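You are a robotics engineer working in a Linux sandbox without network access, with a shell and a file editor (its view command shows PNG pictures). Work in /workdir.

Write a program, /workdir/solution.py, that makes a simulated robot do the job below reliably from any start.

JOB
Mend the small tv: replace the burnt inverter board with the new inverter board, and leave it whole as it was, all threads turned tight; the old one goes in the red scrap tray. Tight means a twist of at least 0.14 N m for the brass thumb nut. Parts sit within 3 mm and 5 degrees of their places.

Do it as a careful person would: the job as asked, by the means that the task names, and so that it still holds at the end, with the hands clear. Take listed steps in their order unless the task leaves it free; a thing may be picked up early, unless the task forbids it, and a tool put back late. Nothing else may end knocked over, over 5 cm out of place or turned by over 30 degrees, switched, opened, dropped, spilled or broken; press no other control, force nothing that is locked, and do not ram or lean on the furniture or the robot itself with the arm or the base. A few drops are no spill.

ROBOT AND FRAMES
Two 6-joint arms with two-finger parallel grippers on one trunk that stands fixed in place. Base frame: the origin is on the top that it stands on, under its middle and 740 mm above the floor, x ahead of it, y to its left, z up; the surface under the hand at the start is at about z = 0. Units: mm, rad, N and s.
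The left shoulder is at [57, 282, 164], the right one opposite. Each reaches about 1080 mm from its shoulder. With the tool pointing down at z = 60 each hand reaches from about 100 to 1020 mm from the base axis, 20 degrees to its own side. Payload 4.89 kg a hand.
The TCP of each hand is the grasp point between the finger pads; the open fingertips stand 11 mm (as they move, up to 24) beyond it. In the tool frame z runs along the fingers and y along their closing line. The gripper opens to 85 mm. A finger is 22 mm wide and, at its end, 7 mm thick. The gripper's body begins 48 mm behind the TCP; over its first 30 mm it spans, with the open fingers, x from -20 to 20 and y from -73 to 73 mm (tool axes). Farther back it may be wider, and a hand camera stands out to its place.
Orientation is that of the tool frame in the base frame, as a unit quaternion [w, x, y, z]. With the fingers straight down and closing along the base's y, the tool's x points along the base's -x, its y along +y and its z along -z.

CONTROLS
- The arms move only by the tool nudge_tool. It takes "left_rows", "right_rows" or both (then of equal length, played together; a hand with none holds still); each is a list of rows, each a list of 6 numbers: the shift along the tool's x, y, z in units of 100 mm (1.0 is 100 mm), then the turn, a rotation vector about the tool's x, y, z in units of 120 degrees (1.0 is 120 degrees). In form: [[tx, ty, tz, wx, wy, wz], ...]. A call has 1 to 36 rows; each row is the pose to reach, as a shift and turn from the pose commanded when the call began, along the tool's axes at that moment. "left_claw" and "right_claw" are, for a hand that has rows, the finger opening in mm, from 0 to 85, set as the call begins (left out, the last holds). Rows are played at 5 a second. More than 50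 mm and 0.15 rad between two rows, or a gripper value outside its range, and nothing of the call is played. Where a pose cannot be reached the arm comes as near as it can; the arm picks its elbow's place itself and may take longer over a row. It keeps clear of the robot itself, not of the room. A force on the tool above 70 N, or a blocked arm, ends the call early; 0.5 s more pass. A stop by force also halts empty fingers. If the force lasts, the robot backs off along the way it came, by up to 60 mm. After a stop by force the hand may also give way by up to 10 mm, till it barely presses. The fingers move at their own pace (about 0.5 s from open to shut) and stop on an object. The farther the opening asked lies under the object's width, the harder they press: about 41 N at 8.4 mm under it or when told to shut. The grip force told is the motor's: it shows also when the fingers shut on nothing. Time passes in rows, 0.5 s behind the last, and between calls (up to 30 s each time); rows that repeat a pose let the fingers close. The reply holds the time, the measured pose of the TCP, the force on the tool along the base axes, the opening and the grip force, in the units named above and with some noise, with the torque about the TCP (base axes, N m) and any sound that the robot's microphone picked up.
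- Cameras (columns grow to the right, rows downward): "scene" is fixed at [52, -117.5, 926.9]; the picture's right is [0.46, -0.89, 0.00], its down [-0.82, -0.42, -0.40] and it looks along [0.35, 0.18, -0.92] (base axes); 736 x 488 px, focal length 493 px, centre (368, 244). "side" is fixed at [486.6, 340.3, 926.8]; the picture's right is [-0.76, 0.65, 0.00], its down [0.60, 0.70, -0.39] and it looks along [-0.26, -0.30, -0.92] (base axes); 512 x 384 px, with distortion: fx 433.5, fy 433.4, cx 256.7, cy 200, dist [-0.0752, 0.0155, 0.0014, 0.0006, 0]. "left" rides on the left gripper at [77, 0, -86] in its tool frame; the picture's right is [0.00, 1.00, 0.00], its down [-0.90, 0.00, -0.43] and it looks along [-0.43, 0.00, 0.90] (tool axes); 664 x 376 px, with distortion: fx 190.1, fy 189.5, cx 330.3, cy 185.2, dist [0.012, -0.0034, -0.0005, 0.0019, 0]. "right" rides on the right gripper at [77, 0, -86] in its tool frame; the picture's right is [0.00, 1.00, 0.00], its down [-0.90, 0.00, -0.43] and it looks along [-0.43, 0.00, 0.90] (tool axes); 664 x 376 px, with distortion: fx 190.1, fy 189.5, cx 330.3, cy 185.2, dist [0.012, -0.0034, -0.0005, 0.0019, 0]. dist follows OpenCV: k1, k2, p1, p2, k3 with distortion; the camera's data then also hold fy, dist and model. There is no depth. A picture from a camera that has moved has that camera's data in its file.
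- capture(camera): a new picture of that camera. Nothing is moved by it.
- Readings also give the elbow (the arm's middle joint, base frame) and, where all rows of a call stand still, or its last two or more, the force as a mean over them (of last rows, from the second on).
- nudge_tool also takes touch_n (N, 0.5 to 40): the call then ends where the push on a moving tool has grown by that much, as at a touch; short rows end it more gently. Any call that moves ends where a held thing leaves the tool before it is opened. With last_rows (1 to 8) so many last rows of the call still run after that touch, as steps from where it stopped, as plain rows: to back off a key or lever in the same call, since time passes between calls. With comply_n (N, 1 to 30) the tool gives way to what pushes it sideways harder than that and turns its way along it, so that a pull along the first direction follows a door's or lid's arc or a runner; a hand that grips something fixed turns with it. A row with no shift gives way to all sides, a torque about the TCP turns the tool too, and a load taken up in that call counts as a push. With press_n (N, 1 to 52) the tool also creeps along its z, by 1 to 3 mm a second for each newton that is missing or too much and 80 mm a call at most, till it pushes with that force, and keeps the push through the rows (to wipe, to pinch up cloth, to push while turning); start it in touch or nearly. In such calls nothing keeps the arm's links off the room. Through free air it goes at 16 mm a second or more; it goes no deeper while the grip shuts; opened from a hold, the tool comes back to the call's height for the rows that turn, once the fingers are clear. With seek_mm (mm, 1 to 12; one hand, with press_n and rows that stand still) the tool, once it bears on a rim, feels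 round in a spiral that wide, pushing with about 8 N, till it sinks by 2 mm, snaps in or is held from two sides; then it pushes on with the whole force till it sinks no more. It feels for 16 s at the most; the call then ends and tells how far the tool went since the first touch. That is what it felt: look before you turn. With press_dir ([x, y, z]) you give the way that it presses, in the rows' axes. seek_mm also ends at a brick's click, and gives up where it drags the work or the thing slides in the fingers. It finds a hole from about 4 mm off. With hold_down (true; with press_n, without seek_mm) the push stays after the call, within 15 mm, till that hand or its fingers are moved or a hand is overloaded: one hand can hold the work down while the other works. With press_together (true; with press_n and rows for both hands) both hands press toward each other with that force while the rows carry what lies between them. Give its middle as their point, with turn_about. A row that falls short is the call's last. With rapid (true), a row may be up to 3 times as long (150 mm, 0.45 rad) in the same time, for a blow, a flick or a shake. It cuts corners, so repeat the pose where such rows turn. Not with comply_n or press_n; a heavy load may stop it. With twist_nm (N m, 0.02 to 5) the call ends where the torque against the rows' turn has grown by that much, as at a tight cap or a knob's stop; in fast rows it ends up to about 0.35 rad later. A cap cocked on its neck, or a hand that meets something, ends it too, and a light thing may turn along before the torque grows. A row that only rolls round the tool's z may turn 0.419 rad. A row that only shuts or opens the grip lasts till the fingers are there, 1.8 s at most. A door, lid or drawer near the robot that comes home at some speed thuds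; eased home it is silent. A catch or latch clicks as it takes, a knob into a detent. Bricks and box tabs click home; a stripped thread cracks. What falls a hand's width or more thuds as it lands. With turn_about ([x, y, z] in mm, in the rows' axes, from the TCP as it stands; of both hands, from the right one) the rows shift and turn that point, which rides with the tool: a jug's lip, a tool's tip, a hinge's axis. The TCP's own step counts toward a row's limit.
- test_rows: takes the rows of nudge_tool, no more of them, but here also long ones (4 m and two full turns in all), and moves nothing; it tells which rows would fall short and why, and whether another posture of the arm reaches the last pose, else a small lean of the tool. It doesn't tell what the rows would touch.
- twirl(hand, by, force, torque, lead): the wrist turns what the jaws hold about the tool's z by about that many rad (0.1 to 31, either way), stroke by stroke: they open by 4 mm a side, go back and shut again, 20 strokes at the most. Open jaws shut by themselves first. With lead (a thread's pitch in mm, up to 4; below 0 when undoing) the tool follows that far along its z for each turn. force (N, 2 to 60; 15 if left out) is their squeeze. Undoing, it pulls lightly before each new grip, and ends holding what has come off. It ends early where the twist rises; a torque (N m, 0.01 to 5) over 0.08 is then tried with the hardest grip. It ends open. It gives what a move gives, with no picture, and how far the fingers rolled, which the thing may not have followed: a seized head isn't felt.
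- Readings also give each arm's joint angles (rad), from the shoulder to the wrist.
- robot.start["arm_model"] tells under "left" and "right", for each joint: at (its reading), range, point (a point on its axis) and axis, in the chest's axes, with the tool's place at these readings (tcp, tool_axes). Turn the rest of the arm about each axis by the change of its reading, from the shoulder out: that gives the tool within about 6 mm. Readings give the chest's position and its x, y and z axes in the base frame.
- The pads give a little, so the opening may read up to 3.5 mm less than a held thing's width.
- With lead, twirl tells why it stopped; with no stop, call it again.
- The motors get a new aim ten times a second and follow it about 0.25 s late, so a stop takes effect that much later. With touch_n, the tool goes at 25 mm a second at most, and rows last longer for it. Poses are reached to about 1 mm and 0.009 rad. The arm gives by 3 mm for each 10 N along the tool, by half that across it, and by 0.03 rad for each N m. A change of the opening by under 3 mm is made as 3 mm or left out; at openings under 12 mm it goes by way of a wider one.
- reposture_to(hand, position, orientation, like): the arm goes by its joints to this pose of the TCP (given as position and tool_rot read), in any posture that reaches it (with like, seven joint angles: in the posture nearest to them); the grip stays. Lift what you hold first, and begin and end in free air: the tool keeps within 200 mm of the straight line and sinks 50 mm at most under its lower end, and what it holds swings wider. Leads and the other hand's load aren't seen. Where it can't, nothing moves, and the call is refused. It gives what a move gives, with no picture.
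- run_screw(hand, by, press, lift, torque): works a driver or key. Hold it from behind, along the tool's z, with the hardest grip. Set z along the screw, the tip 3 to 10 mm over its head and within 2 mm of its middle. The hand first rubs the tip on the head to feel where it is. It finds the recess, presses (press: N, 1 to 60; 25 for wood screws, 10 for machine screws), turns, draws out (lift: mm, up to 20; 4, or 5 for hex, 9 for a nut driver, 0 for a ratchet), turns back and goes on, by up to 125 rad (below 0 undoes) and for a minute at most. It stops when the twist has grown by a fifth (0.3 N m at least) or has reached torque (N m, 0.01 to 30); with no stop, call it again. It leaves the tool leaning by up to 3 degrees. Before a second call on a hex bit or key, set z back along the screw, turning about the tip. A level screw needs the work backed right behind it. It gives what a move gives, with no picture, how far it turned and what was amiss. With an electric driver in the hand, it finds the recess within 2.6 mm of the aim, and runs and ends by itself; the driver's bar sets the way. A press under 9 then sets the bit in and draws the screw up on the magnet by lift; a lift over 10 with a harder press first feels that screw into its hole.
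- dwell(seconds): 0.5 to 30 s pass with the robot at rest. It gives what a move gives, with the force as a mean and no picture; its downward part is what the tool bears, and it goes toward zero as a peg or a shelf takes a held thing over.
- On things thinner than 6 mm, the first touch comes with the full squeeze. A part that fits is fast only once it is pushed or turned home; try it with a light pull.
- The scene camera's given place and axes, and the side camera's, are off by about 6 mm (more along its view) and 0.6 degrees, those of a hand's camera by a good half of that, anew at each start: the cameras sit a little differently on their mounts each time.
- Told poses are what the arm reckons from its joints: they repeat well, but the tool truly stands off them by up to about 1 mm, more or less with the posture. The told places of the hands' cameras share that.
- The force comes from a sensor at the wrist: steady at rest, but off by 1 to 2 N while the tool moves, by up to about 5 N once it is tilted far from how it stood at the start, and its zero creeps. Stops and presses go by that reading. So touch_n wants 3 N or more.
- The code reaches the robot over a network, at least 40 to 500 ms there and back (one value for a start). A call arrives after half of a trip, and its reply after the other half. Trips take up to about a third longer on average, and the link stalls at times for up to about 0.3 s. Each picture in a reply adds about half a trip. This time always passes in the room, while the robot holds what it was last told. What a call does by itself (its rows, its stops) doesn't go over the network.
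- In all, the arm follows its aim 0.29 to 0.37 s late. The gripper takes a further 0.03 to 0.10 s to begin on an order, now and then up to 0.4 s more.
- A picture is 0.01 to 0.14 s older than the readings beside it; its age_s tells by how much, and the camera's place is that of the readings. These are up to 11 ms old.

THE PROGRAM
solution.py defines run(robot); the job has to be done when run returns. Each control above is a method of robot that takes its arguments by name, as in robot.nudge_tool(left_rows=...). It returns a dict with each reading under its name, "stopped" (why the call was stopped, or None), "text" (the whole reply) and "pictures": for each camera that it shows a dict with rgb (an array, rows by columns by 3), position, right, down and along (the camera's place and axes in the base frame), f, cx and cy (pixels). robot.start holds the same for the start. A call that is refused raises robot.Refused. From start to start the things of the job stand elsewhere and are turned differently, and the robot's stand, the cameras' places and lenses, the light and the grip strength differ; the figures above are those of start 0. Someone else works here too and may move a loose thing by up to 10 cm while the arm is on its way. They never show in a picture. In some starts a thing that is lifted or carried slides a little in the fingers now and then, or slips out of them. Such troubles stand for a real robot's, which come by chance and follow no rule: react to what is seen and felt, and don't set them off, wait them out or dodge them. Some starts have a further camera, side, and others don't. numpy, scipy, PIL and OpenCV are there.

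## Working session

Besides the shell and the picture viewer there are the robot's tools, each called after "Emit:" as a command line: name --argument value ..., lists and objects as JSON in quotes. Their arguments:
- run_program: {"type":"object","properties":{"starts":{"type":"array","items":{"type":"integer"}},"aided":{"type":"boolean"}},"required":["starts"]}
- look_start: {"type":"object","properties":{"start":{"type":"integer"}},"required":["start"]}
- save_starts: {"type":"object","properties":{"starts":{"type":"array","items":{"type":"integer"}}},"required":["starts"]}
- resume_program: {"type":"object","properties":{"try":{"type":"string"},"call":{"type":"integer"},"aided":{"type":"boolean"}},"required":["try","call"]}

Start 0 reads:
clock: 0.0
left_position: [607.8, 272.3, 257.5]
left_tool_rot: [0.001, 0.0, 1.0, -0.001]
left_force: [0.0, 0.0, 0.0]
left_moment: [0.0, 0.0, 0.0]
left_gripper_width: 85.0
left_finger_force: 0.1
left_joint angles: [0.024, 0.161, 0.0, 1.627, 1.787, 1.569, 0.023]
left_elbow: [128.2, 411.1, 584.0]
right_position: [540.3, -150.9, 301.1]
right_tool_rot: [0.0, 0.0, 1.0, 0.0]
right_force: [0.0, 0.0, 0.0]
right_moment: [0.0, 0.0, 0.0]
right_gripper_width: 85.0
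right_finger_force: 0.0
right_joint angles: [0.265, 0.105, 0.0, 1.576, 1.681, 1.571, 0.265]
right_elbow: [101.1, -402.0, 587.1]
chest position: [-0.0, -0.3, 163.9]
chest axes: [[1.0, 0.0, 0.0], [0.0, 1.0, 0.0], [0.0, 0.0, 1.0]]
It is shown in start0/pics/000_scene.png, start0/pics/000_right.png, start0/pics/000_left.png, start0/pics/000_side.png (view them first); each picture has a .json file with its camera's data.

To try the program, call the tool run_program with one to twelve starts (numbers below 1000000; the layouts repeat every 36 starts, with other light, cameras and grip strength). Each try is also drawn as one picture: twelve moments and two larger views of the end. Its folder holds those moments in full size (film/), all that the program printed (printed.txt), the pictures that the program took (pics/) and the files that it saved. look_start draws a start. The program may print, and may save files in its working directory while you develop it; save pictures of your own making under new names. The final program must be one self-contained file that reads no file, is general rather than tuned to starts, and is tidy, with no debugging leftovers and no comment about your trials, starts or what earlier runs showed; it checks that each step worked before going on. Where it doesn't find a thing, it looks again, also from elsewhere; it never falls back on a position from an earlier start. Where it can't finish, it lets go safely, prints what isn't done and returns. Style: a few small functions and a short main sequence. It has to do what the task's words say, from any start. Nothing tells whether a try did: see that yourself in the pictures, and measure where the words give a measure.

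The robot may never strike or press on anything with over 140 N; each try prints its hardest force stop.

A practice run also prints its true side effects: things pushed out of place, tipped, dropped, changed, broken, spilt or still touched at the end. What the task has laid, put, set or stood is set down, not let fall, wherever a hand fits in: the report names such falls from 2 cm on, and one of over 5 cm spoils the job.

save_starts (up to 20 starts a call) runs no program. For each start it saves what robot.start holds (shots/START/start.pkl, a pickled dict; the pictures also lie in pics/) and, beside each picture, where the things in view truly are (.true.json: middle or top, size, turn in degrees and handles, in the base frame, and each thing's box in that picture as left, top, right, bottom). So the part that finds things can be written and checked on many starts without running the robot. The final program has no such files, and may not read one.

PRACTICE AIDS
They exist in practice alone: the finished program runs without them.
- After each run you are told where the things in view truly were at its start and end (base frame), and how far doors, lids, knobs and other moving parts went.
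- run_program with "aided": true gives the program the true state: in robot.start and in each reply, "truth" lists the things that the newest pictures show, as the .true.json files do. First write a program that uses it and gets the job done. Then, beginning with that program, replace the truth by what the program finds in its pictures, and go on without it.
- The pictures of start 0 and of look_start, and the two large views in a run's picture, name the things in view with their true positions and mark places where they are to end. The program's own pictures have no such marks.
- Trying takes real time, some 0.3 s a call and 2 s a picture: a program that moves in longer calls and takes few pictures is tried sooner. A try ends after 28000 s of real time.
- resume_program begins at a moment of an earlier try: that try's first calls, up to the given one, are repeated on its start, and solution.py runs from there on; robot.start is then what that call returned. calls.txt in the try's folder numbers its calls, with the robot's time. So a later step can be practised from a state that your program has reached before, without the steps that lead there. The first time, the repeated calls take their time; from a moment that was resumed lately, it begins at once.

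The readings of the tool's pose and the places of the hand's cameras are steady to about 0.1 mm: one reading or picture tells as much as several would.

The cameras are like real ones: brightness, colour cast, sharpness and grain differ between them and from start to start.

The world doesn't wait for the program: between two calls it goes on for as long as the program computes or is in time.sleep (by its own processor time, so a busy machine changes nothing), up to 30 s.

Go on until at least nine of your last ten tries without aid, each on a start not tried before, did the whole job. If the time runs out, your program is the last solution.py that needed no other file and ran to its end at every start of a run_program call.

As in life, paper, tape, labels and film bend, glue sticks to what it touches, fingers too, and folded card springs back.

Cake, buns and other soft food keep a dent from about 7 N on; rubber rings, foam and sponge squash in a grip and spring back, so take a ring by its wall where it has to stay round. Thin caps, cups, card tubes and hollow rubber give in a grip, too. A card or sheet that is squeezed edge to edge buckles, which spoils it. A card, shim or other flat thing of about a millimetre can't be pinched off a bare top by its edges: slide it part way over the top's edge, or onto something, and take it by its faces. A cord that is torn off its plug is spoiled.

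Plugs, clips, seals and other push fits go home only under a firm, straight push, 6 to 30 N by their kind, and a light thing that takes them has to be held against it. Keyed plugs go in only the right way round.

```bash
cd /workdir; ls -laR . | head -50; cat start0/pics/*.json; nproc; free -g; python3 -c "import cv2, scipy, numpy; print(cv2.__version__, scipy.__version__, numpy.__version__)"; pip list 2>/dev/null
```

```text
.:
total 16
drwxr-xr-x  4 agent agent 4096 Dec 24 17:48 .
drwxr-xr-x 22 root  root  4096 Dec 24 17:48 ..
drwxr-xr-x  2 agent agent 4096 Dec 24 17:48 pics
drwxr-xr-x  3 agent agent 4096 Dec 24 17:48 start0

./pics:
total 8
drwxr-xr-x 2 agent agent 4096 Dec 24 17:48 .
drwxr-xr-x 4 agent agent 4096 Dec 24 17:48 ..

./start0:
total 12
drwxr-xr-x 3 agent agent 4096 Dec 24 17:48 .
drwxr-xr-x 4 agent agent 4096 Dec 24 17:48 ..
drwxr-xr-x 2 agent agent 4096 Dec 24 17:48 pics

./start0/pics:
total 1552
drwxr-xr-x 2 agent agent   4096 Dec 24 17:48 .
drwxr-xr-x 3 agent agent   4096 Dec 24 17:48 ..
-rw-r--r-- 1 agent agent    270 Jan  1  1970 000_left.json
-rw-r--r-- 1 agent agent 340347 Jan  1  1970 000_left.png
-rw-r--r-- 1 agent agent    271 Jan  1  1970 000_right.json
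-rw-r--r-- 1 agent agent 357932 Jan  1  1970 000_right.png
-rw-r--r-- 1 agent agent    192 Jan  1  1970 000_scene.json
-rw-r--r-- 1 agent agent 551309 Jan  1  1970 000_scene.png
-rw-r--r-- 1 agent agent    273 Jan  1  1970 000_side.json
-rw-r--r-- 1 agent agent 306783 Jan  1  1970 000_side.png
{"position": [531.4, 272.3, 343.3], "right": [0.0022, 1.0, -0.0017], "down": [0.9024, -0.0013, 0.431], "along": [0.431, -0.0024, -0.9024], "f": 190.1, "cx": 330.3, "cy": 185.2, "fy": 189.5, "dist": [0.012, -0.0034, -0.0005, 0.0019, 0], "model": "radial", "age_s": 0.046}{"position": [462.8, -151.5, 387.8], "right": [0.0018, 1.0, -0.0011], "down": [0.903, -0.0011, 0.4296], "along": [0.4296, -0.0018, -0.903], "f": 190.1, "cx": 330.3, "cy": 185.2, "fy": 189.5, "dist": [0.012, -0.0034, -0.0005, 0.0019, 0], "model": "radial", "age_s": 0.032}{"position": [52.0, -117.5, 926.9], "right": [0.4563, -0.8898, 0.0], "down": [-0.816, -0.4185, -0.3988], "along": [0.3549, 0.182, -0.917], "f": 493.0, "cx": 368.0, "cy": 244.0, "age_s": 0.053}{"position": [486.6, 340.3, 926.8], "right": [-0.7606, 0.6493, 0.0], "down": [0.5968, 0.6991, -0.3937], "along": [-0.2556, -0.2995, -0.9192], "f": 433.5, "cx": 256.7, "cy": 200.0, "fy": 433.4, "dist": [-0.0752, 0.0155, 0.0014, 0.0006, 0], "model": "radial", "age_s": 0.049}2
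               total        used        free      shared  buff/cache   available
Mem:               3           0           3           0           0           3
Swap:              0           0           0
4.12.0 1.16.1 2.3.5
```

View /workdir/start0/pics/000_scene.png

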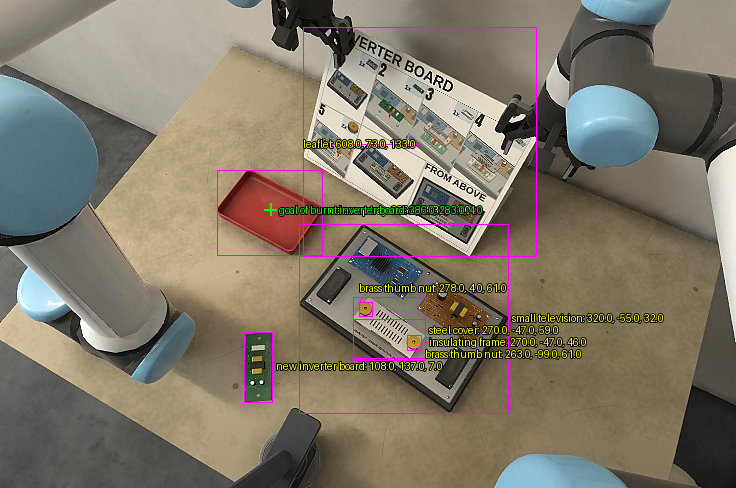

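View /workdir/start0/pics/000_right.png

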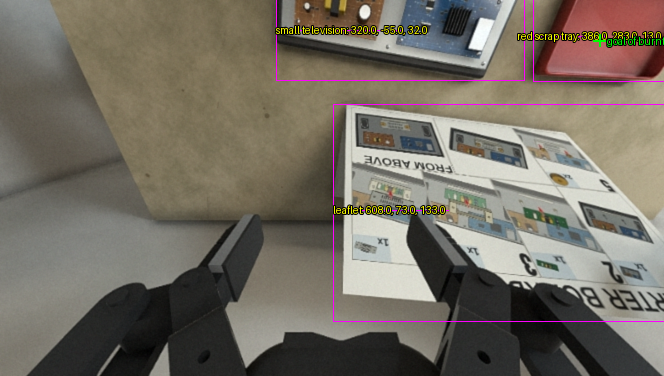

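View /workdir/start0/pics/000_left.png

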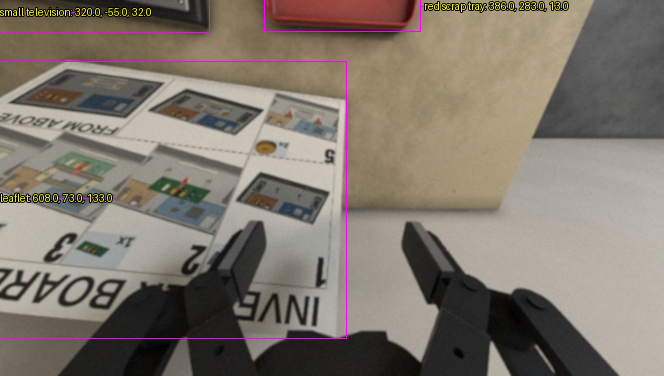

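View /workdir/start0/pics/000_side.png

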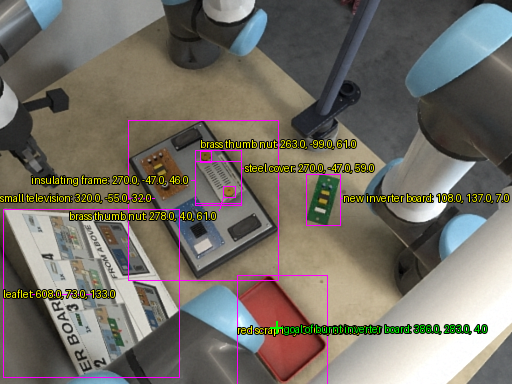

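Emit:
save_starts --starts '[0,1,2,3,4,5,6,7,8,9,10,11,12,13,14,15,16,17,18,19]'

```text
shots/0: start.pkl, pics/000_scene.true.json, pics/000_right.true.json, pics/000_left.true.json, pics/000_side.true.json
shots/1: start.pkl, pics/000_scene.true.json, pics/000_right.true.json, pics/000_left.true.json, pics/000_side.true.json
shots/2: start.pkl, pics/000_scene.true.json, pics/000_right.true.json, pics/000_left.true.json, pics/000_side.true.json
shots/3: start.pkl, pics/000_scene.true.json, pics/000_right.true.json, pics/000_left.true.json, pics/000_side.true.json
shots/4: start.pkl, pics/000_scene.true.json, pics/000_right.true.json, pics/000_left.true.json, pics/000_side.true.json
shots/5: start.pkl, pics/000_scene.true.json, pics/000_right.true.json, pics/000_left.true.json, pics/000_side.true.json
shots/6: start.pkl, pics/000_scene.true.json, pics/000_right.true.json, pics/000_left.true.json, pics/000_side.true.json
shots/7: start.pkl, pics/000_scene.true.json, pics/000_right.true.json, pics/000_left.true.json, pics/000_side.true.json
shots/8: start.pkl, pics/000_scene.true.json, pics/000_right.true.json, pics/000_left.true.json, pics/000_side.true.json
shots/9: start.pkl, pics/000_scene.true.json, pics/000_right.true.json, pics/000_left.true.json, pics/000_side.true.json
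shots/10: start.pkl, pics/000_scene.true.json, pics/000_right.true.json, pics/000_left.true.json, pics/000_side.true.json
shots/11: start.pkl, pics/000_scene.true.json, pics/000_right.true.json, pics/000_left.true.json, pics/000_side.true.json
shots/12: start.pkl, pics/000_scene.true.json, pics/000_right.true.json, pics/000_left.true.json, pics/000_side.true.json
shots/13: start.pkl, pics/000_scene.true.json, pics/000_right.true.json, pics/000_left.true.json, pics/000_side.true.json
shots/14: start.pkl, pics/000_scene.true.json, pics/000_right.true.json, pics/000_left.true.json, pics/000_side.true.json
shots/15: start.pkl, pics/000_scene.true.json, pics/000_right.true.json, pics/000_left.true.json, pics/000_side.true.json
shots/16: start.pkl, pics/000_scene.true.json, pics/000_right.true.json, pics/000_left.true.json, pics/000_side.true.json
shots/17: start.pkl, pics/000_scene.true.json, pics/000_right.true.json, pics/000_left.true.json, pics/000_side.true.json
shots/18: start.pkl, pics/000_scene.true.json, pics/000_right.true.json, pics/000_left.true.json, pics/000_side.true.json
shots/19: start.pkl, pics/000_scene.true.json, pics/000_right.true.json, pics/000_left.true.json, pics/000_side.true.json
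```

Emit:
save_starts --starts '[20,21,22,23,24,25,26,27,28,29,30,31,32,33,34,35]'

```text
shots/20: start.pkl, pics/000_scene.true.json, pics/000_right.true.json, pics/000_left.true.json, pics/000_side.true.json
shots/21: start.pkl, pics/000_scene.true.json, pics/000_right.true.json, pics/000_left.true.json, pics/000_side.true.json
shots/22: start.pkl, pics/000_scene.true.json, pics/000_right.true.json, pics/000_left.true.json, pics/000_side.true.json
shots/23: start.pkl, pics/000_scene.true.json, pics/000_right.true.json, pics/000_left.true.json, pics/000_side.true.json
shots/24: start.pkl, pics/000_scene.true.json, pics/000_right.true.json, pics/000_left.true.json, pics/000_side.true.json
shots/25: start.pkl, pics/000_scene.true.json, pics/000_right.true.json, pics/000_left.true.json, pics/000_side.true.json
shots/26: start.pkl, pics/000_scene.true.json, pics/000_right.true.json, pics/000_left.true.json, pics/000_side.true.json
shots/27: start.pkl, pics/000_scene.true.json, pics/000_right.true.json, pics/000_left.true.json, pics/000_side.true.json
shots/28: start.pkl, pics/000_scene.true.json, pics/000_right.true.json, pics/000_left.true.json, pics/000_side.true.json
shots/29: start.pkl, pics/000_scene.true.json, pics/000_right.true.json, pics/000_left.true.json, pics/000_side.true.json
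shots/30: start.pkl, pics/000_scene.true.json, pics/000_right.true.json, pics/000_left.true.json, pics/000_side.true.json
shots/31: start.pkl, pics/000_scene.true.json, pics/000_right.true.json, pics/000_left.true.json, pics/000_side.true.json
shots/32: start.pkl, pics/000_scene.true.json, pics/000_right.true.json, pics/000_left.true.json, pics/000_side.true.json
shots/33: start.pkl, pics/000_scene.true.json, pics/000_right.true.json, pics/000_left.true.json, pics/000_side.true.json
shots/34: start.pkl, pics/000_scene.true.json, pics/000_right.true.json, pics/000_left.true.json, pics/000_side.true.json
shots/35: start.pkl, pics/000_scene.true.json, pics/000_right.true.json, pics/000_left.true.json, pics/000_side.true.json
```

```bash
cd /workdir; ls -R shots/0; cat shots/0/pics/000_scene.true.json; echo; python3 -c "
import pickle
d=pickle.load(open('shots/0/start.pkl','rb'))
for k,v in d.items():
    if k=='pictures':
        for c,p in v.items(): print(c,{a:(b if a!='rgb' else b.shape) for a,b in p.items()})
    else: print(k,':',v)
"
```

```text
shots/0:
pics
start.pkl

shots/0/pics:
000_left.json
000_left.png
000_left.true.json
000_right.json
000_right.png
000_right.true.json
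000_scene.json
000_scene.png
000_scene.true.json
000_side.json
000_side.png
000_side.true.json
{"time_s": 0.0, "things": [{"name": "small television", "centre": [320.0, -55.0, 32.0], "size": [340.0, 210.0, 64.0], "yaw": -98.0, "tilt": 0, "foot_top_z": [0.0, 64.0], "box": [299, 224, 508, 413]}, {"name": "new inverter board", "centre": [108.0, 137.0, 7.0], "size": [124.0, 50.0, 15.0], "yaw": 31.0, "tilt": 0, "foot_top_z": [0.0, 15.0], "box": [244, 332, 272, 402]}, {"name": "insulating frame", "centre": [270.0, -47.0, 46.0], "size": [124.0, 50.0, 15.0], "yaw": -98.0, "tilt": 0, "foot_top_z": [39.0, 54.0], "box": [353, 319, 425, 360]}, {"name": "steel cover", "centre": [270.0, -47.0, 59.0], "size": [124.0, 50.0, 11.0], "yaw": -98.0, "tilt": 0, "foot_top_z": [54.0, 65.0], "box": [353, 297, 425, 358]}, {"name": "brass thumb nut", "centre": [278.0, 4.0, 61.0], "size": [22.0, 22.0, 13.0], "yaw": -98.0, "tilt": 0, "foot_top_z": [55.0, 68.0], "box": [359, 302, 372, 316]}, {"name": "brass thumb nut", "centre": [263.0, -99.0, 61.0], "size": [22.0, 22.0, 13.0], "yaw": -98.0, "tilt": 0, "foot_top_z": [55.0, 68.0], "box": [407, 335, 421, 350]}, {"name": "red scrap tray", "top": [386.0, 283.0, 4.0], "size": [178.0, 108.0], "yaw": 88.0}, {"name": "leaflet", "centre": [608.0, 73.0, 133.0], "size": [420.0, 193.0, 265.0], "yaw": -97.0, "tilt": 0, "foot_top_z": [0.0, 265.0], "box": [303, 27, 536, 256]}, {"name": "red scrap tray", "centre": [386.0, 283.0, 13.0], "size": [190.0, 120.0, 25.0], "yaw": 88.0, "tilt": 0, "foot_top_z": [0.0, 25.0], "box": [217, 170, 322, 255]}]}
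stopped : None
text : clock: 0.0
left_position: [607.8, 272.3, 257.5]
left_tool_rot: [0.001, 0.0, 1.0, -0.001]
left_force: [0.0, 0.0, 0.0]
left_moment: [0.0, 0.0, 0.0]
left_gripper_width: 85.0
left_finger_force: 0.1
left_joint angles: [0.024, 0.161, 0.0, 1.627, 1.787, 1.569, 0.023]
left_elbow: [128.2, 411.1, 584.0]
right_position: [540.3, -150.9, 301.1]
right_tool_rot: [0.0, 0.0, 1.0, 0.0]
right_force: [0.0, 0.0, 0.0]
right_moment: [0.0, 0.0, 0.0]
right_gripper_width: 85.0
right_finger_force: 0.0
right_joint angles: [0.265, 0.105, 0.0, 1.576, 1.681, 1.571, 0.265]
right_elbow: [101.1, -402.0, 587.1]
chest position: [-0.0, -0.3, 163.9]
chest axes: [[1.0, 0.0, 0.0], [0.0, 1.0, 0.0], [0.0, 0.0, 1.0]]
clock : 0.0
left_position : [607.8, 272.3, 257.5]
left_tool_rot : [0.001, 0.0, 1.0, -0.001]
left_force : [0.0, 0.0, 0.0]
left_moment : [0.0, 0.0, 0.0]
left_gripper_width : 85.0
left_finger_force : 0.1
left_joint angles : [0.024, 0.161, 0.0, 1.627, 1.787, 1.569, 0.023]
left_elbow : [128.2, 411.1, 584.0]
right_position : [540.3, -150.9, 301.1]
right_tool_rot : [0.0, 0.0, 1.0, 0.0]
right_force : [0.0, 0.0, 0.0]
right_moment : [0.0, 0.0, 0.0]
right_gripper_width : 85.0
right_finger_force : 0.0
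right_joint angles : [0.265, 0.105, 0.0, 1.576, 1.681, 1.571, 0.265]
right_elbow : [101.1, -402.0, 587.1]
chest position : [-0.0, -0.3, 163.9]
chest axes : [[1.0, 0.0, 0.0], [0.0, 1.0, 0.0], [0.0, 0.0, 1.0]]
scene {'position': array([  52. , -117.5,  926.9]), 'right': array([ 0.4563, -0.8898,  0.    ]), 'down': array([-0.816 , -0.4185, -0.3988]), 'along': array([ 0.3549,  0.182 , -0.917 ]), 'f': 493.0, 'cx': 368.0, 'cy': 244.0, 'age_s': 0.053, 'rgb': (488, 736, 3)}
right {'position': array([ 462.8, -151.5,  387.8]), 'right': array([ 0.0018,  1.    , -0.0011]), 'down': array([ 0.903 , -0.0011,  0.4296]), 'along': array([ 0.4296, -0.0018, -0.903 ]), 'f': 190.1, 'cx': 330.3, 'cy': 185.2, 'fy': 189.5, 'dist': array([ 0.012 , -0.0034, -0.0005,  0.0019,  0.    ]), 'model': 'radial', 'age_s': 0.032, 'rgb': (376, 664, 3)}
left {'position': array([531.4, 272.3, 343.3]), 'right': array([ 0.0022,  1.    , -0.0017]), 'down': array([ 0.9024, -0.0013,  0.431 ]), 'along': array([ 0.431 , -0.0024, -0.9024]), 'f': 190.1, 'cx': 330.3, 'cy': 185.2, 'fy': 189.5, 'dist': array([ 0.012 , -0.0034, -0.0005,  0.0019,  0.    ]), 'model': 'radial', 'age_s': 0.046, 'rgb': (376, 664, 3)}
side {'position': array([486.6, 340.3, 926.8]), 'right': array([-0.7606,  0.6493,  0.    ]), 'down': array([ 0.5968,  0.6991, -0.3937]), 'along': array([-0.2556, -0.2995, -0.9192]), 'f': 433.5, 'cx': 256.7, 'cy': 200.0, 'fy': 433.4, 'dist': array([-0.0752,  0.0155,  0.0014,  0.0006,  0.    ]), 'model': 'radial', 'age_s': 0.049, 'rgb': (384, 512, 3)}
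arm_model : {'left': {'at': [0.02409, 0.16057, 0.0, 1.62612, 1.78757, 1.56992, 0.02339], 'range': [[-2.96706, 2.96706], [-1.65806, 1.95477], [0.0, 0.0], [0.03491, 2.86234], [-1.15192, 4.76475], [-2.96706, 2.96706], [-3.05433, 3.05433]], 'point': [[60.0, 420.0, 0.0], [56.7, 282.0, 0.0], [56.7, 282.0, 0.0], [127.8, 411.4, 419.6], [510.6, 402.1, 335.6], [507.5, 275.2, 335.6], [607.6, 272.7, 235.7]], 'axis': [[0.0, 0.0, -1.0], [0.0241, 0.9997, 0.0], [0.0, 0.0, 0.0], [0.0241, 0.9997, 0.0], [-0.0241, -0.9997, 0.0], [0.9997, -0.0241, 0.0009], [-0.0009, 0.0009, 1.0]], 'slides': [False, False, False, False, False, False, False], 'tcp': [607.7, 272.5, 93.6], 'tool_axes': [[-1.0, 0.0008, -0.0009], [0.0008, 1.0, -0.0009], [0.0009, -0.0009, -1.0]]}, 'right': {'at': [0.26459, 0.10524, 0.0, 1.57656, 1.68128, 1.57097, 0.26477], 'range': [[-2.96706, 2.96706], [-1.65806, 1.95477], [0.0, 0.0], [0.03491, 2.86234], [-1.15192, 4.76475], [-2.96706, 2.96706], [-3.05433, 3.05433]], 'point': [[60.0, -420.0, 0.0], [23.9, -286.8, 0.0], [23.9, -286.8, 0.0], [101.3, -401.6, 422.7], [477.3, -299.7, 379.2], [444.1, -177.1, 379.2], [540.6, -151.0, 279.2]], 'axis': [[0.0, 0.0, 1.0], [-0.2615, 0.9652, 0.0], [0.0, 0.0, 0.0], [-0.2615, 0.9652, 0.0], [0.2615, -0.9652, 0.0], [-0.9652, -0.2615, 0.0005], [-0.0005, -0.0002, -1.0]], 'slides': [False, False, False, False, False, False, False], 'tcp': [540.5, -151.0, 137.1], 'tool_axes': [[-1.0, 0.0002, 0.0005], [0.0002, 1.0, -0.0002], [-0.0005, -0.0002, -1.0]]}}
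```

```bash
cd /workdir; cat > summ.py <<'E'
import json,pickle,glob
import numpy as np, cv2
for s in range(36):
    d=pickle.load(open(f'shots/{s}/start.pkl','rb'))
    th={}
    for f in glob.glob(f'shots/{s}/pics/*.true.json'):
        for t in json.load(open(f))['things']:
            if 'centre' in t: th[(t['name'],tuple(t['centre']))]=t
    print(s, list(d['pictures']), d['left_position'], d['right_position'], d['chest position'], d['pictures']['scene']['position'],d['pictures']['scene']['f'],d['pictures']['scene']['rgb'].shape, d['pictures']['left']['f'], d['pictures']['left']['rgb'].shape)
    for k in sorted(th):
        t=th[k]; print('     ',t['name'],t['centre'],t['size'],t['yaw'])
E
python3 summ.py | head -150
python3 - <<'E'
import cv2,numpy as np
ims=[cv2.imread(f'/workdir/shots/{s}/pics/000_scene.png') for s in range(36)]
print(set(i.shape for i in ims))
for k in range(4):
    m=np.vstack([np.hstack([cv2.resize(ims[k*9+r*3+c],(660,438)) for c in range(3)]) for r in range(3)])
    cv2.imwrite(f'/workdir/pics/m{k}.png',m)
E
```

```text
0 ['scene', 'right', 'left', 'side'] [607.8, 272.3, 257.5] [540.3, -150.9, 301.1] [-0.0, -0.3, 163.9] [  52.  -117.5  926.9] 493.0 (488, 736, 3) 190.1 (376, 664, 3)
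      brass thumb nut [263.0, -99.0, 61.0] [22.0, 22.0, 13.0] -98.0
      brass thumb nut [278.0, 4.0, 61.0] [22.0, 22.0, 13.0] -98.0
      insulating frame [270.0, -47.0, 46.0] [124.0, 50.0, 15.0] -98.0
      leaflet [608.0, 73.0, 133.0] [420.0, 193.0, 265.0] -97.0
      new inverter board [108.0, 137.0, 7.0] [124.0, 50.0, 15.0] 31.0
      red scrap tray [386.0, 283.0, 13.0] [190.0, 120.0, 25.0] 88.0
      small television [320.0, -55.0, 32.0] [340.0, 210.0, 64.0] -98.0
      steel cover [270.0, -47.0, 59.0] [124.0, 50.0, 11.0] -98.0
1 ['scene', 'right', 'left', 'side'] [473.2, -33.4, 296.4] [465.4, -662.0, 258.7] [-0.0, -0.1, 163.9] [393.2 655.5 772.5] 636.6 (488, 736, 3) 190.1 (376, 664, 3)
      brass thumb nut [197.0, -167.0, 61.0] [22.0, 22.0, 13.0] -87.0
      brass thumb nut [203.0, -271.0, 61.0] [22.0, 22.0, 13.0] -87.0
      burnt inverter board [200.0, -219.0, 44.0] [124.0, 50.0, 15.0] -87.0
      insulating frame [200.0, -219.0, 46.0] [124.0, 50.0, 15.0] -87.0
      leaflet [576.0, -150.0, 133.0] [420.0, 193.0, 265.0] -76.0
      new inverter board [225.0, 151.0, 7.0] [124.0, 50.0, 15.0] 98.0
      red scrap tray [400.0, 263.0, 13.0] [190.0, 120.0, 25.0] -80.0
      small television [250.0, -216.0, 32.0] [340.0, 210.0, 64.0] -87.0
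      steel cover [200.0, -219.0, 59.0] [124.0, 50.0, 11.0] -87.0
2 ['scene', 'right', 'left', 'side'] [560.8, 19.9, 262.1] [480.4, -472.8, 293.4] [0.0, -0.1, 164.1] [257.2 655.5 643.9] 670.4 (488, 736, 3) 190.1 (376, 664, 3)
      brass thumb nut [206.0, -150.0, 61.0] [22.0, 22.0, 13.0] -34.0
      brass thumb nut [293.0, -208.0, 61.0] [22.0, 22.0, 13.0] -34.0
      burnt inverter board [250.0, -179.0, 44.0] [124.0, 50.0, 15.0] -34.0
      insulating frame [250.0, -179.0, 46.0] [124.0, 50.0, 15.0] -34.0
      leaflet [624.0, -6.0, 133.0] [420.0, 193.0, 265.0] -90.0
      new inverter board [138.0, 198.0, 7.0] [124.0, 50.0, 15.0] 117.0
      red scrap tray [402.0, 168.0, 13.0] [190.0, 120.0, 25.0] -88.0
      small television [277.0, -138.0, 32.0] [340.0, 210.0, 64.0] -34.0
      steel cover [250.0, -179.0, 59.0] [124.0, 50.0, 11.0] -34.0
3 ['scene', 'right', 'left', 'side'] [559.8, 39.5, 279.6] [526.8, -431.6, 306.8] [-0.0, -0.2, 164.0] [  20.9  -99.2 1082.7] 525.1 (488, 736, 3) 190.1 (376, 664, 3)
      brass thumb nut [190.0, -190.0, 61.0] [22.0, 22.0, 13.0] -90.0
      brass thumb nut [190.0, -86.0, 61.0] [22.0, 22.0, 13.0] -90.0
      insulating frame [190.0, -138.0, 46.0] [124.0, 50.0, 15.0] -90.0
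      leaflet [557.0, -107.0, 133.0] [420.0, 193.0, 265.0] -94.0
      new inverter board [323.0, 279.0, 7.0] [124.0, 50.0, 15.0] 158.0
      red scrap tray [498.0, 232.0, 13.0] [190.0, 120.0, 25.0] -98.0
      small television [240.0, -138.0, 32.0] [340.0, 210.0, 64.0] -90.0
      steel cover [190.0, -138.0, 59.0] [124.0, 50.0, 11.0] -90.0
4 ['scene', 'right', 'left', 'side'] [461.1, 411.8, 340.8] [474.4, 13.1, 313.4] [0.1, 0.1, 164.3] [ -16.6 -646.7  488.3] 670.4 (488, 736, 3) 190.1 (376, 664, 3)
      brass thumb nut [138.0, -49.0, 61.0] [22.0, 22.0, 13.0] -95.0
      brass thumb nut [147.0, 55.0, 61.0] [22.0, 22.0, 13.0] -95.0
      burnt inverter board [142.0, 3.0, 44.0] [124.0, 50.0, 15.0] -95.0
      insulating frame [142.0, 3.0, 46.0] [124.0, 50.0, 15.0] -95.0
      leaflet [469.0, 131.0, 133.0] [420.0, 193.0, 265.0] -88.0
      new inverter board [-46.0, 160.0, 7.0] [124.0, 50.0, 15.0] 73.0
      red scrap tray [277.0, 360.0, 13.0] [190.0, 120.0, 25.0] -98.0
      small television [192.0, -2.0, 32.0] [340.0, 210.0, 64.0] -95.0
      steel cover [142.0, 3.0, 59.0] [124.0, 50.0, 11.0] -95.0
5 ['scene', 'right', 'left', 'side'] [541.2, 147.5, 304.8] [451.9, -332.7, 275.1] [-0.0, -0.0, 164.1] [-441.6  707.6 1054.7] 619.5 (488, 736, 3) 190.1 (376, 664, 3)
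      brass thumb nut [141.0, -54.0, 61.0] [22.0, 22.0, 13.0] -80.0
      brass thumb nut [160.0, -156.0, 61.0] [22.0, 22.0, 13.0] -80.0
      insulating frame [150.0, -105.0, 46.0] [124.0, 50.0, 15.0] -80.0
      leaflet [468.0, 65.0, 133.0] [420.0, 193.0, 265.0] -90.0
      new inverter board [-83.0, 266.0, 7.0] [124.0, 50.0, 15.0] -21.0
      red scrap tray [227.0, 224.0, 13.0] [190.0, 120.0, 25.0] -66.0
      small television [200.0, -96.0, 32.0] [340.0, 210.0, 64.0] -80.0
      steel cover [150.0, -105.0, 59.0] [124.0, 50.0, 11.0] -80.0
6 ['scene', 'right', 'left', 'side'] [474.6, 5.3, 267.6] [437.8, -468.3, 249.3] [0.0, -0.0, 164.0] [102.1 724.8 643.3] 576.1 (488, 736, 3) 190.1 (376, 664, 3)
      brass thumb nut [178.0, -131.0, 61.0] [22.0, 22.0, 13.0] -66.0
      brass thumb nut [221.0, -226.0, 61.0] [22.0, 22.0, 13.0] -66.0
      burnt inverter board [199.0, -178.0, 44.0] [124.0, 50.0, 15.0] -66.0
      insulating frame [199.0, -178.0, 46.0] [124.0, 50.0, 15.0] -66.0
      leaflet [589.0, -81.0, 133.0] [420.0, 193.0, 265.0] -101.0
      new inverter board [154.0, 212.0, 7.0] [124.0, 50.0, 15.0] -43.0
      red scrap tray [384.0, 269.0, 13.0] [190.0, 120.0, 25.0] -90.0
      small television [245.0, -158.0, 32.0] [340.0, 210.0, 64.0] -66.0
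      steel cover [199.0, -178.0, 59.0] [124.0, 50.0, 11.0] -66.0
7 ['scene', 'right', 'left', 'side'] [530.1, 184.9, 258.3] [599.5, -328.8, 258.8] [-0.1, 0.1, 164.1] [ 222.3  982.9 1008. ] 670.4 (488, 736, 3) 190.1 (376, 664, 3)
      brass thumb nut [216.0, -122.0, 61.0] [22.0, 22.0, 13.0] -124.0
      brass thumb nut [275.0, -36.0, 61.0] [22.0, 22.0, 13.0] -124.0
      insulating frame [245.0, -79.0, 46.0] [124.0, 50.0, 15.0] -124.0
      leaflet [588.0, -27.0, 133.0] [420.0, 193.0, 265.0] -90.0
      new inverter board [192.0, 216.0, 7.0] [124.0, 50.0, 15.0] 96.0
      red scrap tray [355.0, 275.0, 13.0] [190.0, 120.0, 25.0] 120.0
      small television [286.0, -107.0, 32.0] [340.0, 210.0, 64.0] -124.0
      steel cover [245.0, -79.0, 59.0] [124.0, 50.0, 11.0] -124.0
8 ['scene', 'right', 'left', 'side'] [558.2, 55.9, 304.8] [502.0, -510.6, 311.3] [-0.0, 0.0, 164.0] [ 539.6 -839.8 1216.3] 670.4 (488, 736, 3) 190.1 (376, 664, 3)
      brass thumb nut [152.0, -189.0, 61.0] [22.0, 22.0, 13.0] -95.0
      brass thumb nut [161.0, -85.0, 61.0] [22.0, 22.0, 13.0] -95.0
      insulating frame [156.0, -137.0, 46.0] [124.0, 50.0, 15.0] -95.0
      leaflet [522.0, -119.0, 133.0] [420.0, 193.0, 265.0] -104.0
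      new inverter board [110.0, 88.0, 7.0] [124.0, 50.0, 15.0] 0.0
      red scrap tray [350.0, 248.0, 13.0] [190.0, 120.0, 25.0] -115.0
      small television [206.0, -142.0, 32.0] [340.0, 210.0, 64.0] -95.0
      steel cover [156.0, -137.0, 59.0] [124.0, 50.0, 11.0] -95.0
9 ['scene', 'right', 'left', 'side'] [553.3, 92.1, 331.2] [479.5, -350.4, 302.3] [-0.0, 0.1, 164.0] [367.4 677.8 723.3] 669.6 (488, 736, 3) 190.1 (376, 664, 3)
      brass thumb nut [153.0, -85.0, 61.0] [22.0, 22.0, 13.0] -76.0
      brass thumb nut [177.0, -186.0, 61.0] [22.0, 22.0, 13.0] -76.0
      burnt inverter board [165.0, -135.0, 44.0] [124.0, 50.0, 15.0] -76.0
      insulating frame [165.0, -135.0, 46.0] [124.0, 50.0, 15.0] -76.0
      leaflet [478.0, -14.0, 133.0] [420.0, 193.0, 265.0] -93.0
      new inverter board [44.0, 247.0, 7.0] [124.0, 50.0, 15.0] -112.0
      small television [214.0, -123.0, 32.0] [340.0, 210.0, 64.0] -76.0
      steel cover [165.0, -135.0, 59.0] [124.0, 50.0, 11.0] -76.0
10 ['scene', 'right', 'left', 'side'] [554.2, 87.9, 291.5] [606.8, -378.7, 335.2] [-0.0, 0.0, 163.9] [589.  737.5 683.8] 629.3 (488, 736, 3) 190.1 (376, 664, 3)
      brass thumb nut [164.0, -66.0, 61.0] [22.0, 22.0, 13.0] -73.0
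      brass thumb nut [194.0, -166.0, 61.0] [22.0, 22.0, 13.0] -73.0
      burnt inverter board [179.0, -116.0, 44.0] [124.0, 50.0, 15.0] -73.0
      insulating frame [179.0, -116.0, 46.0] [124.0, 50.0, 15.0] -73.0
      leaflet [546.0, -191.0, 133.0] [420.0, 193.0, 265.0] -98.0
      new inverter board [240.0, 173.0, 7.0] [124.0, 50.0, 15.0] 107.0
      red scrap tray [405.0, 236.0, 13.0] [190.0, 120.0, 25.0] -111.0
      small television [227.0, -102.0, 32.0] [340.0, 210.0, 64.0] -73.0
      steel cover [179.0, -116.0, 59.0] [124.0, 50.0, 11.0] -73.0
11 ['scene', 'right', 'left', 'side'] [561.2, -5.8, 308.6] [438.7, -570.1, 276.6] [0.1, 0.1, 164.1] [-89.7 293.1 919.6] 463.9 (488, 736, 3) 190.1 (376, 664, 3)
      brass thumb nut [187.0, -223.0, 61.0] [22.0, 22.0, 13.0] -21.0
      brass thumb nut [284.0, -260.0, 61.0] [22.0, 22.0, 13.0] -21.0
      burnt inverter board [236.0, -241.0, 44.0] [124.0, 50.0, 15.0] -21.0
      insulating frame [236.0, -241.0, 46.0] [124.0, 50.0, 15.0] -21.0
      leaflet [619.0, -83.0, 133.0] [420.0, 193.0, 265.0] -90.0
      new inverter board [127.0, 170.0, 7.0] [124.0, 50.0, 15.0] 34.0
      red scrap tray [366.0, 186.0, 13.0] [190.0, 120.0, 25.0] -36.0
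      small television [254.0, -195.0, 32.0] [340.0, 210.0, 64.0] -21.0
      steel cover [236.0, -241.0, 59.0] [124.0, 50.0, 11.0] -21.0
12 ['scene', 'right', 'left', 'side'] [597.2, 38.0, 283.2] [482.2, -409.4, 330.5] [-0.0, -0.2, 164.0] [504.2 883.7 902.2] 670.4 (488, 736, 3) 190.1 (376, 664, 3)
      brass thumb nut [224.0, -195.0, 61.0] [22.0, 22.0, 13.0] -107.0
      brass thumb nut [254.0, -95.0, 61.0] [22.0, 22.0, 13.0] -107.0
      burnt inverter board [239.0, -145.0, 44.0] [124.0, 50.0, 15.0] -107.0
      insulating frame [239.0, -145.0, 46.0] [124.0, 50.0, 15.0] -107.0
      leaflet [580.0, -30.0, 133.0] [420.0, 193.0, 265.0] -90.0
      new inverter board [79.0, 131.0, 7.0] [124.0, 50.0, 15.0] 45.0
      red scrap tray [343.0, 169.0, 13.0] [190.0, 120.0, 25.0] -112.0
      small television [287.0, -159.0, 32.0] [340.0, 210.0, 64.0] -107.0
      steel cover [239.0, -145.0, 59.0] [124.0, 50.0, 11.0] -107.0
13 ['scene', 'right', 'left', 'side'] [544.2, 137.0, 338.9] [589.3, -351.1, 252.6] [0.1, -0.0, 164.1] [ 37.2 739.3 656.3] 586.4 (488, 736, 3) 190.1 (376, 664, 3)
      brass thumb nut [194.0, -154.0, 61.0] [22.0, 22.0, 13.0] -116.0
      brass thumb nut [240.0, -60.0, 61.0] [22.0, 22.0, 13.0] -116.0
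      burnt inverter board [217.0, -107.0, 44.0] [124.0, 50.0, 15.0] -116.0
      insulating frame [217.0, -107.0, 46.0] [124.0, 50.0, 15.0] -116.0
      leaflet [605.0, -69.0, 133.0] [420.0, 193.0, 265.0] -95.0
      new inverter board [145.0, 147.0, 7.0] [124.0, 50.0, 15.0] -177.0
      red scrap tray [350.0, 236.0, 13.0] [190.0, 120.0, 25.0] -60.0
      small television [262.0, -129.0, 32.0] [340.0, 210.0, 64.0] -116.0
      steel cover [217.0, -107.0, 59.0] [124.0, 50.0, 11.0] -116.0
14 ['scene', 'right', 'left', 'side'] [473.2, 36.0, 299.2] [563.5, -521.0, 351.2] [-0.1, -0.0, 164.0] [ 394.3 -665.   989.7] 670.4 (488, 736, 3) 190.1 (376, 664, 3)
      brass thumb nut [201.0, -138.0, 61.0] [22.0, 22.0, 13.0] -71.0
      brass thumb nut [236.0, -236.0, 61.0] [22.0, 22.0, 13.0] -71.0
      insulating frame [218.0, -187.0, 46.0] [124.0, 50.0, 15.0] -71.0
      leaflet [546.0, -161.0, 133.0] [420.0, 193.0, 265.0] -87.0
      new inverter board [133.0, 105.0, 7.0] [124.0, 50.0, 15.0] 154.0
      red scrap tray [418.0, 238.0, 13.0] [190.0, 120.0, 25.0] -63.0
      small television [265.0, -171.0, 32.0] [340.0, 210.0, 64.0] -71.0
      steel cover [218.0, -187.0, 59.0] [124.0, 50.0, 11.0] -71.0
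15 ['scene', 'right', 'left', 'side'] [557.9, 52.1, 303.9] [473.9, -300.2, 352.8] [-0.1, -0.1, 163.9] [ 85.8 708.3 631.2] 585.2 (488, 736, 3) 190.1 (376, 664, 3)
      brass thumb nut [201.0, -155.0, 61.0] [22.0, 22.0, 13.0] -137.0
      brass thumb nut [278.0, -85.0, 61.0] [22.0, 22.0, 13.0] -137.0
      burnt inverter board [240.0, -120.0, 44.0] [124.0, 50.0, 15.0] -137.0
      insulating frame [240.0, -120.0, 46.0] [124.0, 50.0, 15.0] -137.0
      leaflet [613.0, 57.0, 133.0] [420.0, 193.0, 265.0] -91.0
      new inverter board [152.0, 229.0, 7.0] [124.0, 50.0, 15.0] -17.0
{(488, 736, 3)}Traceback (most recent call last):
  File "/workdir/summ.py", line 11, in <module>
    t=th[k]; print('     ',t['name'],t['centre'],t['size'],t['yaw'])
             ~~~~~^^^^^^^^^^^^^^^^^^^^^^^^^^^^^^^^^^^^^^^^^^^^^^^^^^
BrokenPipeError: [Errno 32] Broken pipe
```

View /workdir/pics/m0.png

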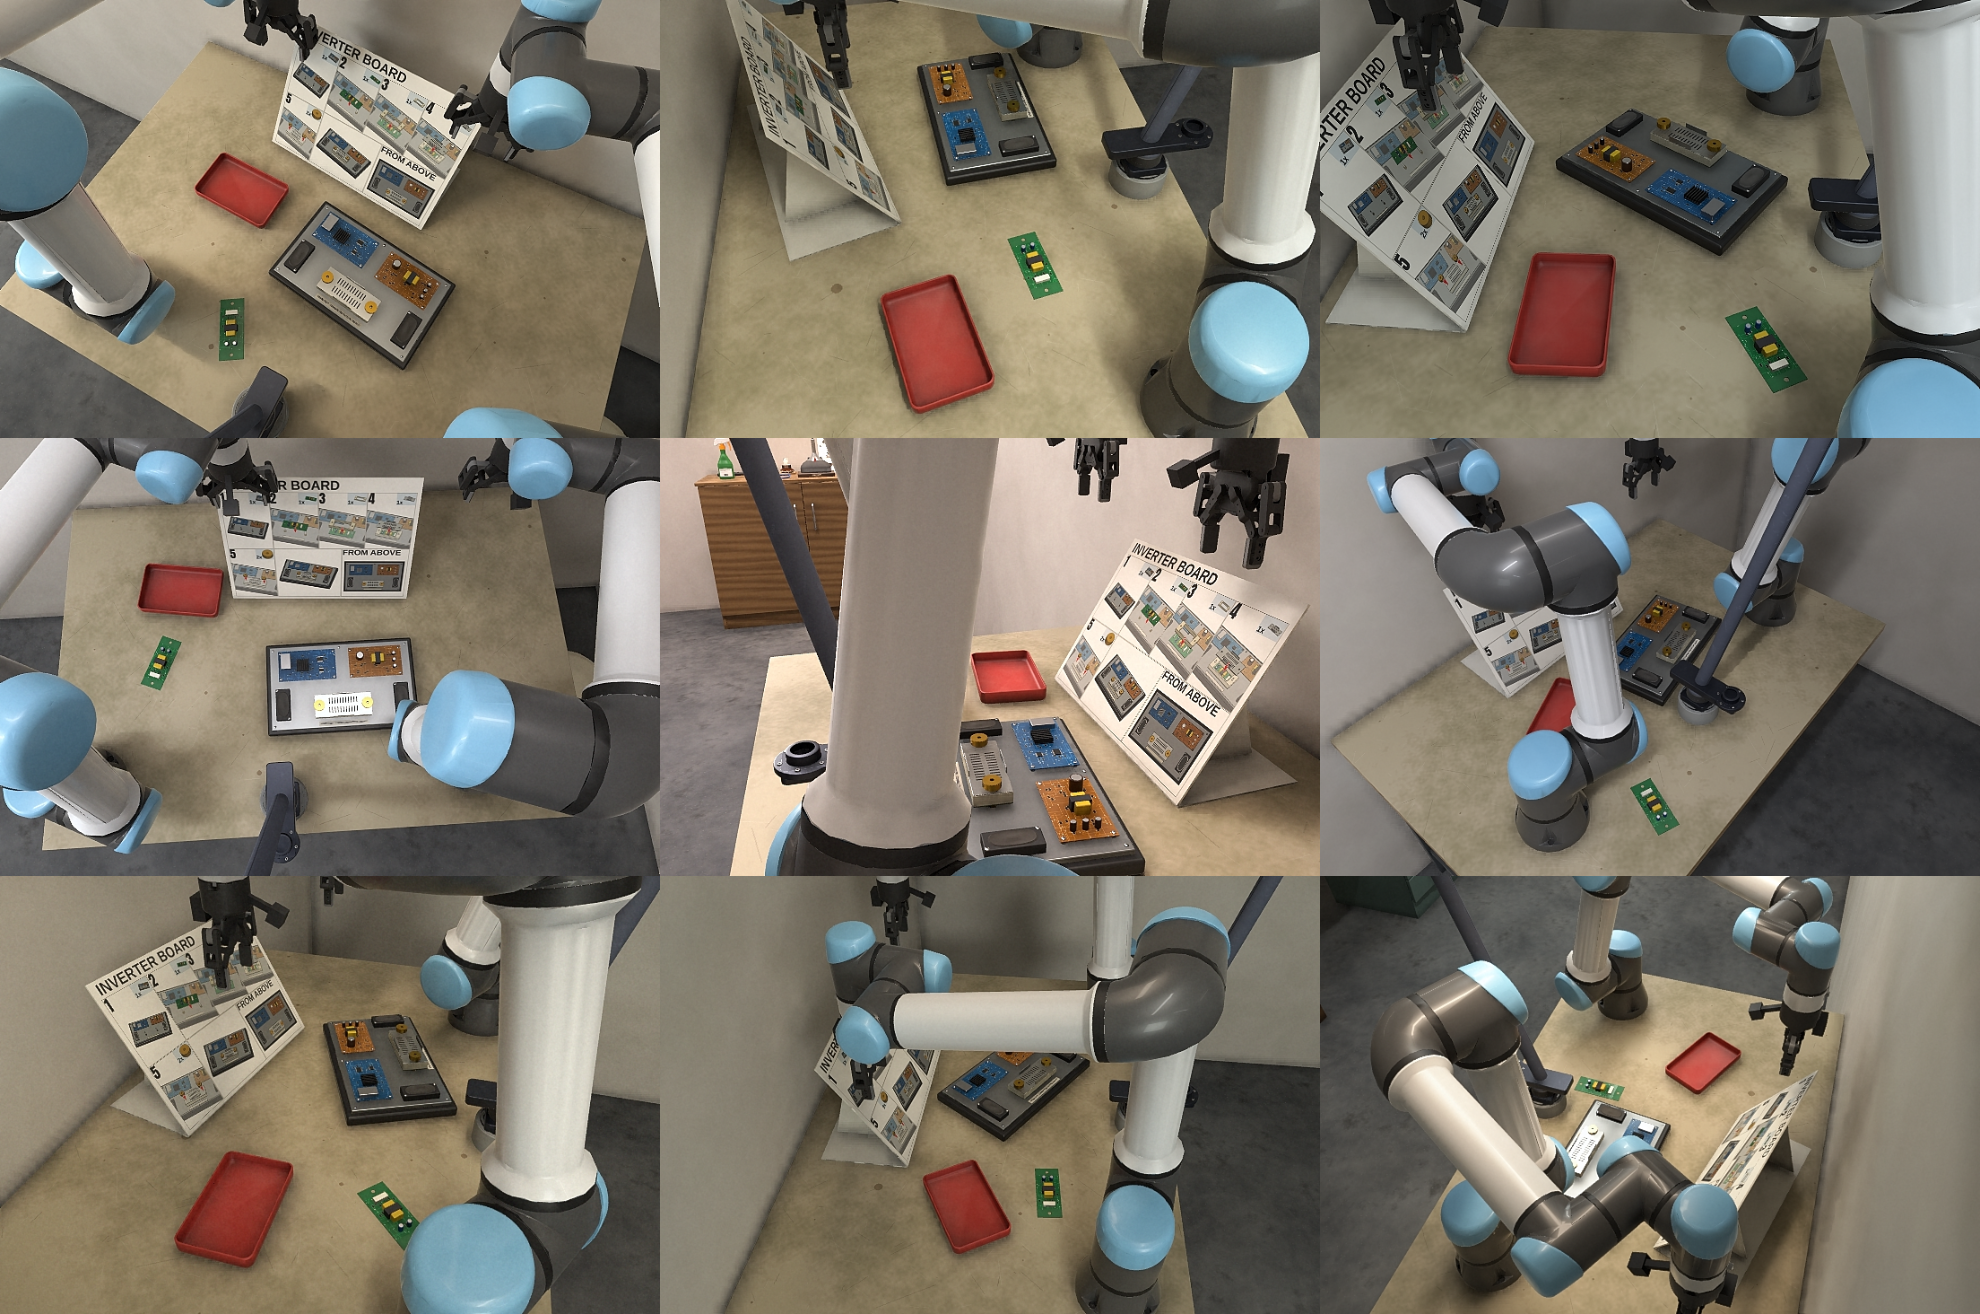

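```bash
cd /workdir; cat > summ.py <<'E'
import json,pickle,glob
import numpy as np, cv2
def truth(s):
    th={}
    for f in glob.glob(f'/workdir/shots/{s}/pics/*.true.json'):
        for t in json.load(open(f))['things']:
            if 'centre' in t: th.setdefault(t['name'],{})[tuple(t['centre'])]=t
    return {k:list(v.values()) for k,v in th.items()}
if __name__=='__main__':
  for s in range(36):
    d=pickle.load(open(f'shots/{s}/start.pkl','rb'))
    th=truth(s)
    f=lambda n: ('%4d %4d %4d'%(*th[n][0]['centre'][:2],th[n][0]['yaw'])) if n in th else ' '*14
    print('%2d'%s,'cov',f('steel cover'),'| new',f('new inverter board'),'| tray',f('red scrap tray'),'| leaf',f('leaflet'),'|',len(d['pictures']),np.round(d['pictures']['scene']['position']).astype(int), set(th)-{'steel cover','new inverter board','red scrap tray','leaflet','brass thumb nut','insulating frame','burnt inverter board','small television'})
E
python3 summ.py
```

```text
 0 cov  270  -47  -98 | new  108  137   31 | tray  386  283   88 | leaf  608   73  -97 | 4 [  52 -118  927] set()
 1 cov  200 -219  -87 | new  225  151   98 | tray  400  263  -80 | leaf  576 -150  -76 | 4 [393 656 772] set()
 2 cov  250 -179  -34 | new  138  198  117 | tray  402  168  -88 | leaf  624   -6  -90 | 4 [257 656 644] set()
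 3 cov  190 -138  -90 | new  323  279  158 | tray  498  232  -98 | leaf  557 -107  -94 | 4 [  21  -99 1083] set()
 4 cov  142    3  -95 | new  -46  160   73 | tray  277  360  -98 | leaf  469  131  -88 | 4 [ -17 -647  488] set()
 5 cov  150 -105  -80 | new  -83  266  -21 | tray  227  224  -66 | leaf  468   65  -90 | 4 [-442  708 1055] set()
 6 cov  199 -178  -66 | new  154  212  -43 | tray  384  269  -90 | leaf  589  -81 -101 | 4 [102 725 643] set()
 7 cov  245  -79 -124 | new  192  216   96 | tray  355  275  120 | leaf  588  -27  -90 | 4 [ 222  983 1008] set()
 8 cov  156 -137  -95 | new  110   88    0 | tray  350  248 -115 | leaf  522 -119 -104 | 4 [ 540 -840 1216] set()
 9 cov  165 -135  -76 | new   44  247 -112 | tray                | leaf  478  -14  -93 | 4 [367 678 723] set()
10 cov  179 -116  -73 | new  240  173  107 | tray  405  236 -111 | leaf  546 -191  -98 | 4 [589 738 684] set()
11 cov  236 -241  -21 | new  127  170   34 | tray  366  186  -36 | leaf  619  -83  -90 | 4 [-90 293 920] set()
12 cov  239 -145 -107 | new   79  131   45 | tray  343  169 -112 | leaf  580  -30  -90 | 4 [504 884 902] set()
13 cov  217 -107 -116 | new  145  147 -177 | tray  350  236  -60 | leaf  605  -69  -95 | 4 [ 37 739 656] set()
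14 cov  218 -187  -71 | new  133  105  154 | tray  418  238  -63 | leaf  546 -161  -87 | 4 [ 394 -665  990] set()
15 cov  240 -120 -137 | new  152  229  -17 | tray  363  243  -73 | leaf  613   57  -91 | 4 [ 86 708 631] set()
16 cov  229 -160  -92 | new  157  120  138 | tray  408  188 -114 | leaf  551 -177  -85 | 4 [302 730 680] set()
17 cov  164 -142  -96 | new    0  178  -82 | tray  251  168   13 | leaf  474  106  -91 | 4 [-105    9  831] set()
18 cov  154 -147 -100 | new   42  199 -169 | tray  257  249 -101 | leaf  488   25  -99 | 4 [-355 -541  917] set()
19 cov  240 -135 -127 | new  129  153  -51 | tray  434  232  -91 | leaf  623 -118  -89 | 4 [ 522 -638  926] set()
20 cov  270  -25  -29 | new  187  432   52 | tray  416  415  -97 | leaf  623  101  -87 | 4 [ 328 -373  938] set()
21 cov  229 -152  -44 | new  144  291    6 | tray  424  225  -89 | leaf  604   16  -90 | 4 [439 658 793] set()
22 cov  204 -167 -106 | new  116  146   95 | tray  366  147  -72 | leaf  568  -15  -90 | 4 [ 15 621 651] set()
23 cov  241   47  -98 | new  145  284  -12 | tray  322  456  -63 | leaf  577   34  -94 | 4 [-168 -144  851] set()
24 cov  190  -92  -87 | new   44   85  179 | tray  332  243  -96 | leaf  586    9  -99 | 4 [ 103 -661  703] set()
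25 cov  195 -128  -90 | new  170  206 -167 | tray  392  251  -92 | leaf  578  -54  -90 | 4 [564 418 977] set()
26 cov  253  -78 -138 | new   94  189  106 | tray  364  286 -124 | leaf  605  -28  -93 | 4 [ 334 -675  672] set()
27 cov  248 -195  -60 | new  235  118  156 | tray                | leaf  611  -74  -93 | 4 [134 818 644] set()
28 cov  251 -136 -130 | new  161  253  131 | tray  514  210 -106 | leaf  619 -136  -89 | 4 [ 602 1166 1315] set()
29 cov  219 -232  -84 | new  164   79   50 | tray  421  243  -79 | leaf  538 -108  -93 | 4 [140 721 696] set()
30 cov  237 -121  -76 | new  319  151 -168 | tray                | leaf  582   34  -80 | 4 [ 129 -755  658] set()
31 cov  238 -155  -63 | new  123  149   78 | tray  386  226  -83 | leaf  599  -56  -83 | 4 [  58   -1 1078] set()
32 cov  167 -137  -72 | new   70  245 -126 | tray                | leaf  506  -97  -90 | 4 [-103   -1  832] set()
33 cov  259 -204  -50 | new  141  191   14 | tray  371  161  120 | leaf  606  -95  -90 | 4 [446 626 734] set()
34 cov  226 -220 -105 | new  132  121   61 | tray  471  166    0 | leaf  622 -184  -88 | 4 [230 628 620] set()
35 cov  222 -171  -95 | new  184  102 -168 | tray  390  229 -118 | leaf  598 -143  -82 | 4 [-282  634 1090] set()
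```

```bash
cd /workdir; python3 - <<'E'
import cv2,numpy as np
a=cv2.imread('shots/0/pics/000_scene.png')[20:420,220:540]
b=cv2.imread('shots/2/pics/000_scene.png')[100:488,220:560]
a=cv2.resize(a,None,fx=3,fy=3,interpolation=cv2.INTER_CUBIC)
b=cv2.resize(b,(1020,1200),interpolation=cv2.INTER_CUBIC)
cv2.imwrite('pics/z.png',np.hstack([a,b]))
E
```

```text
(no output)
```

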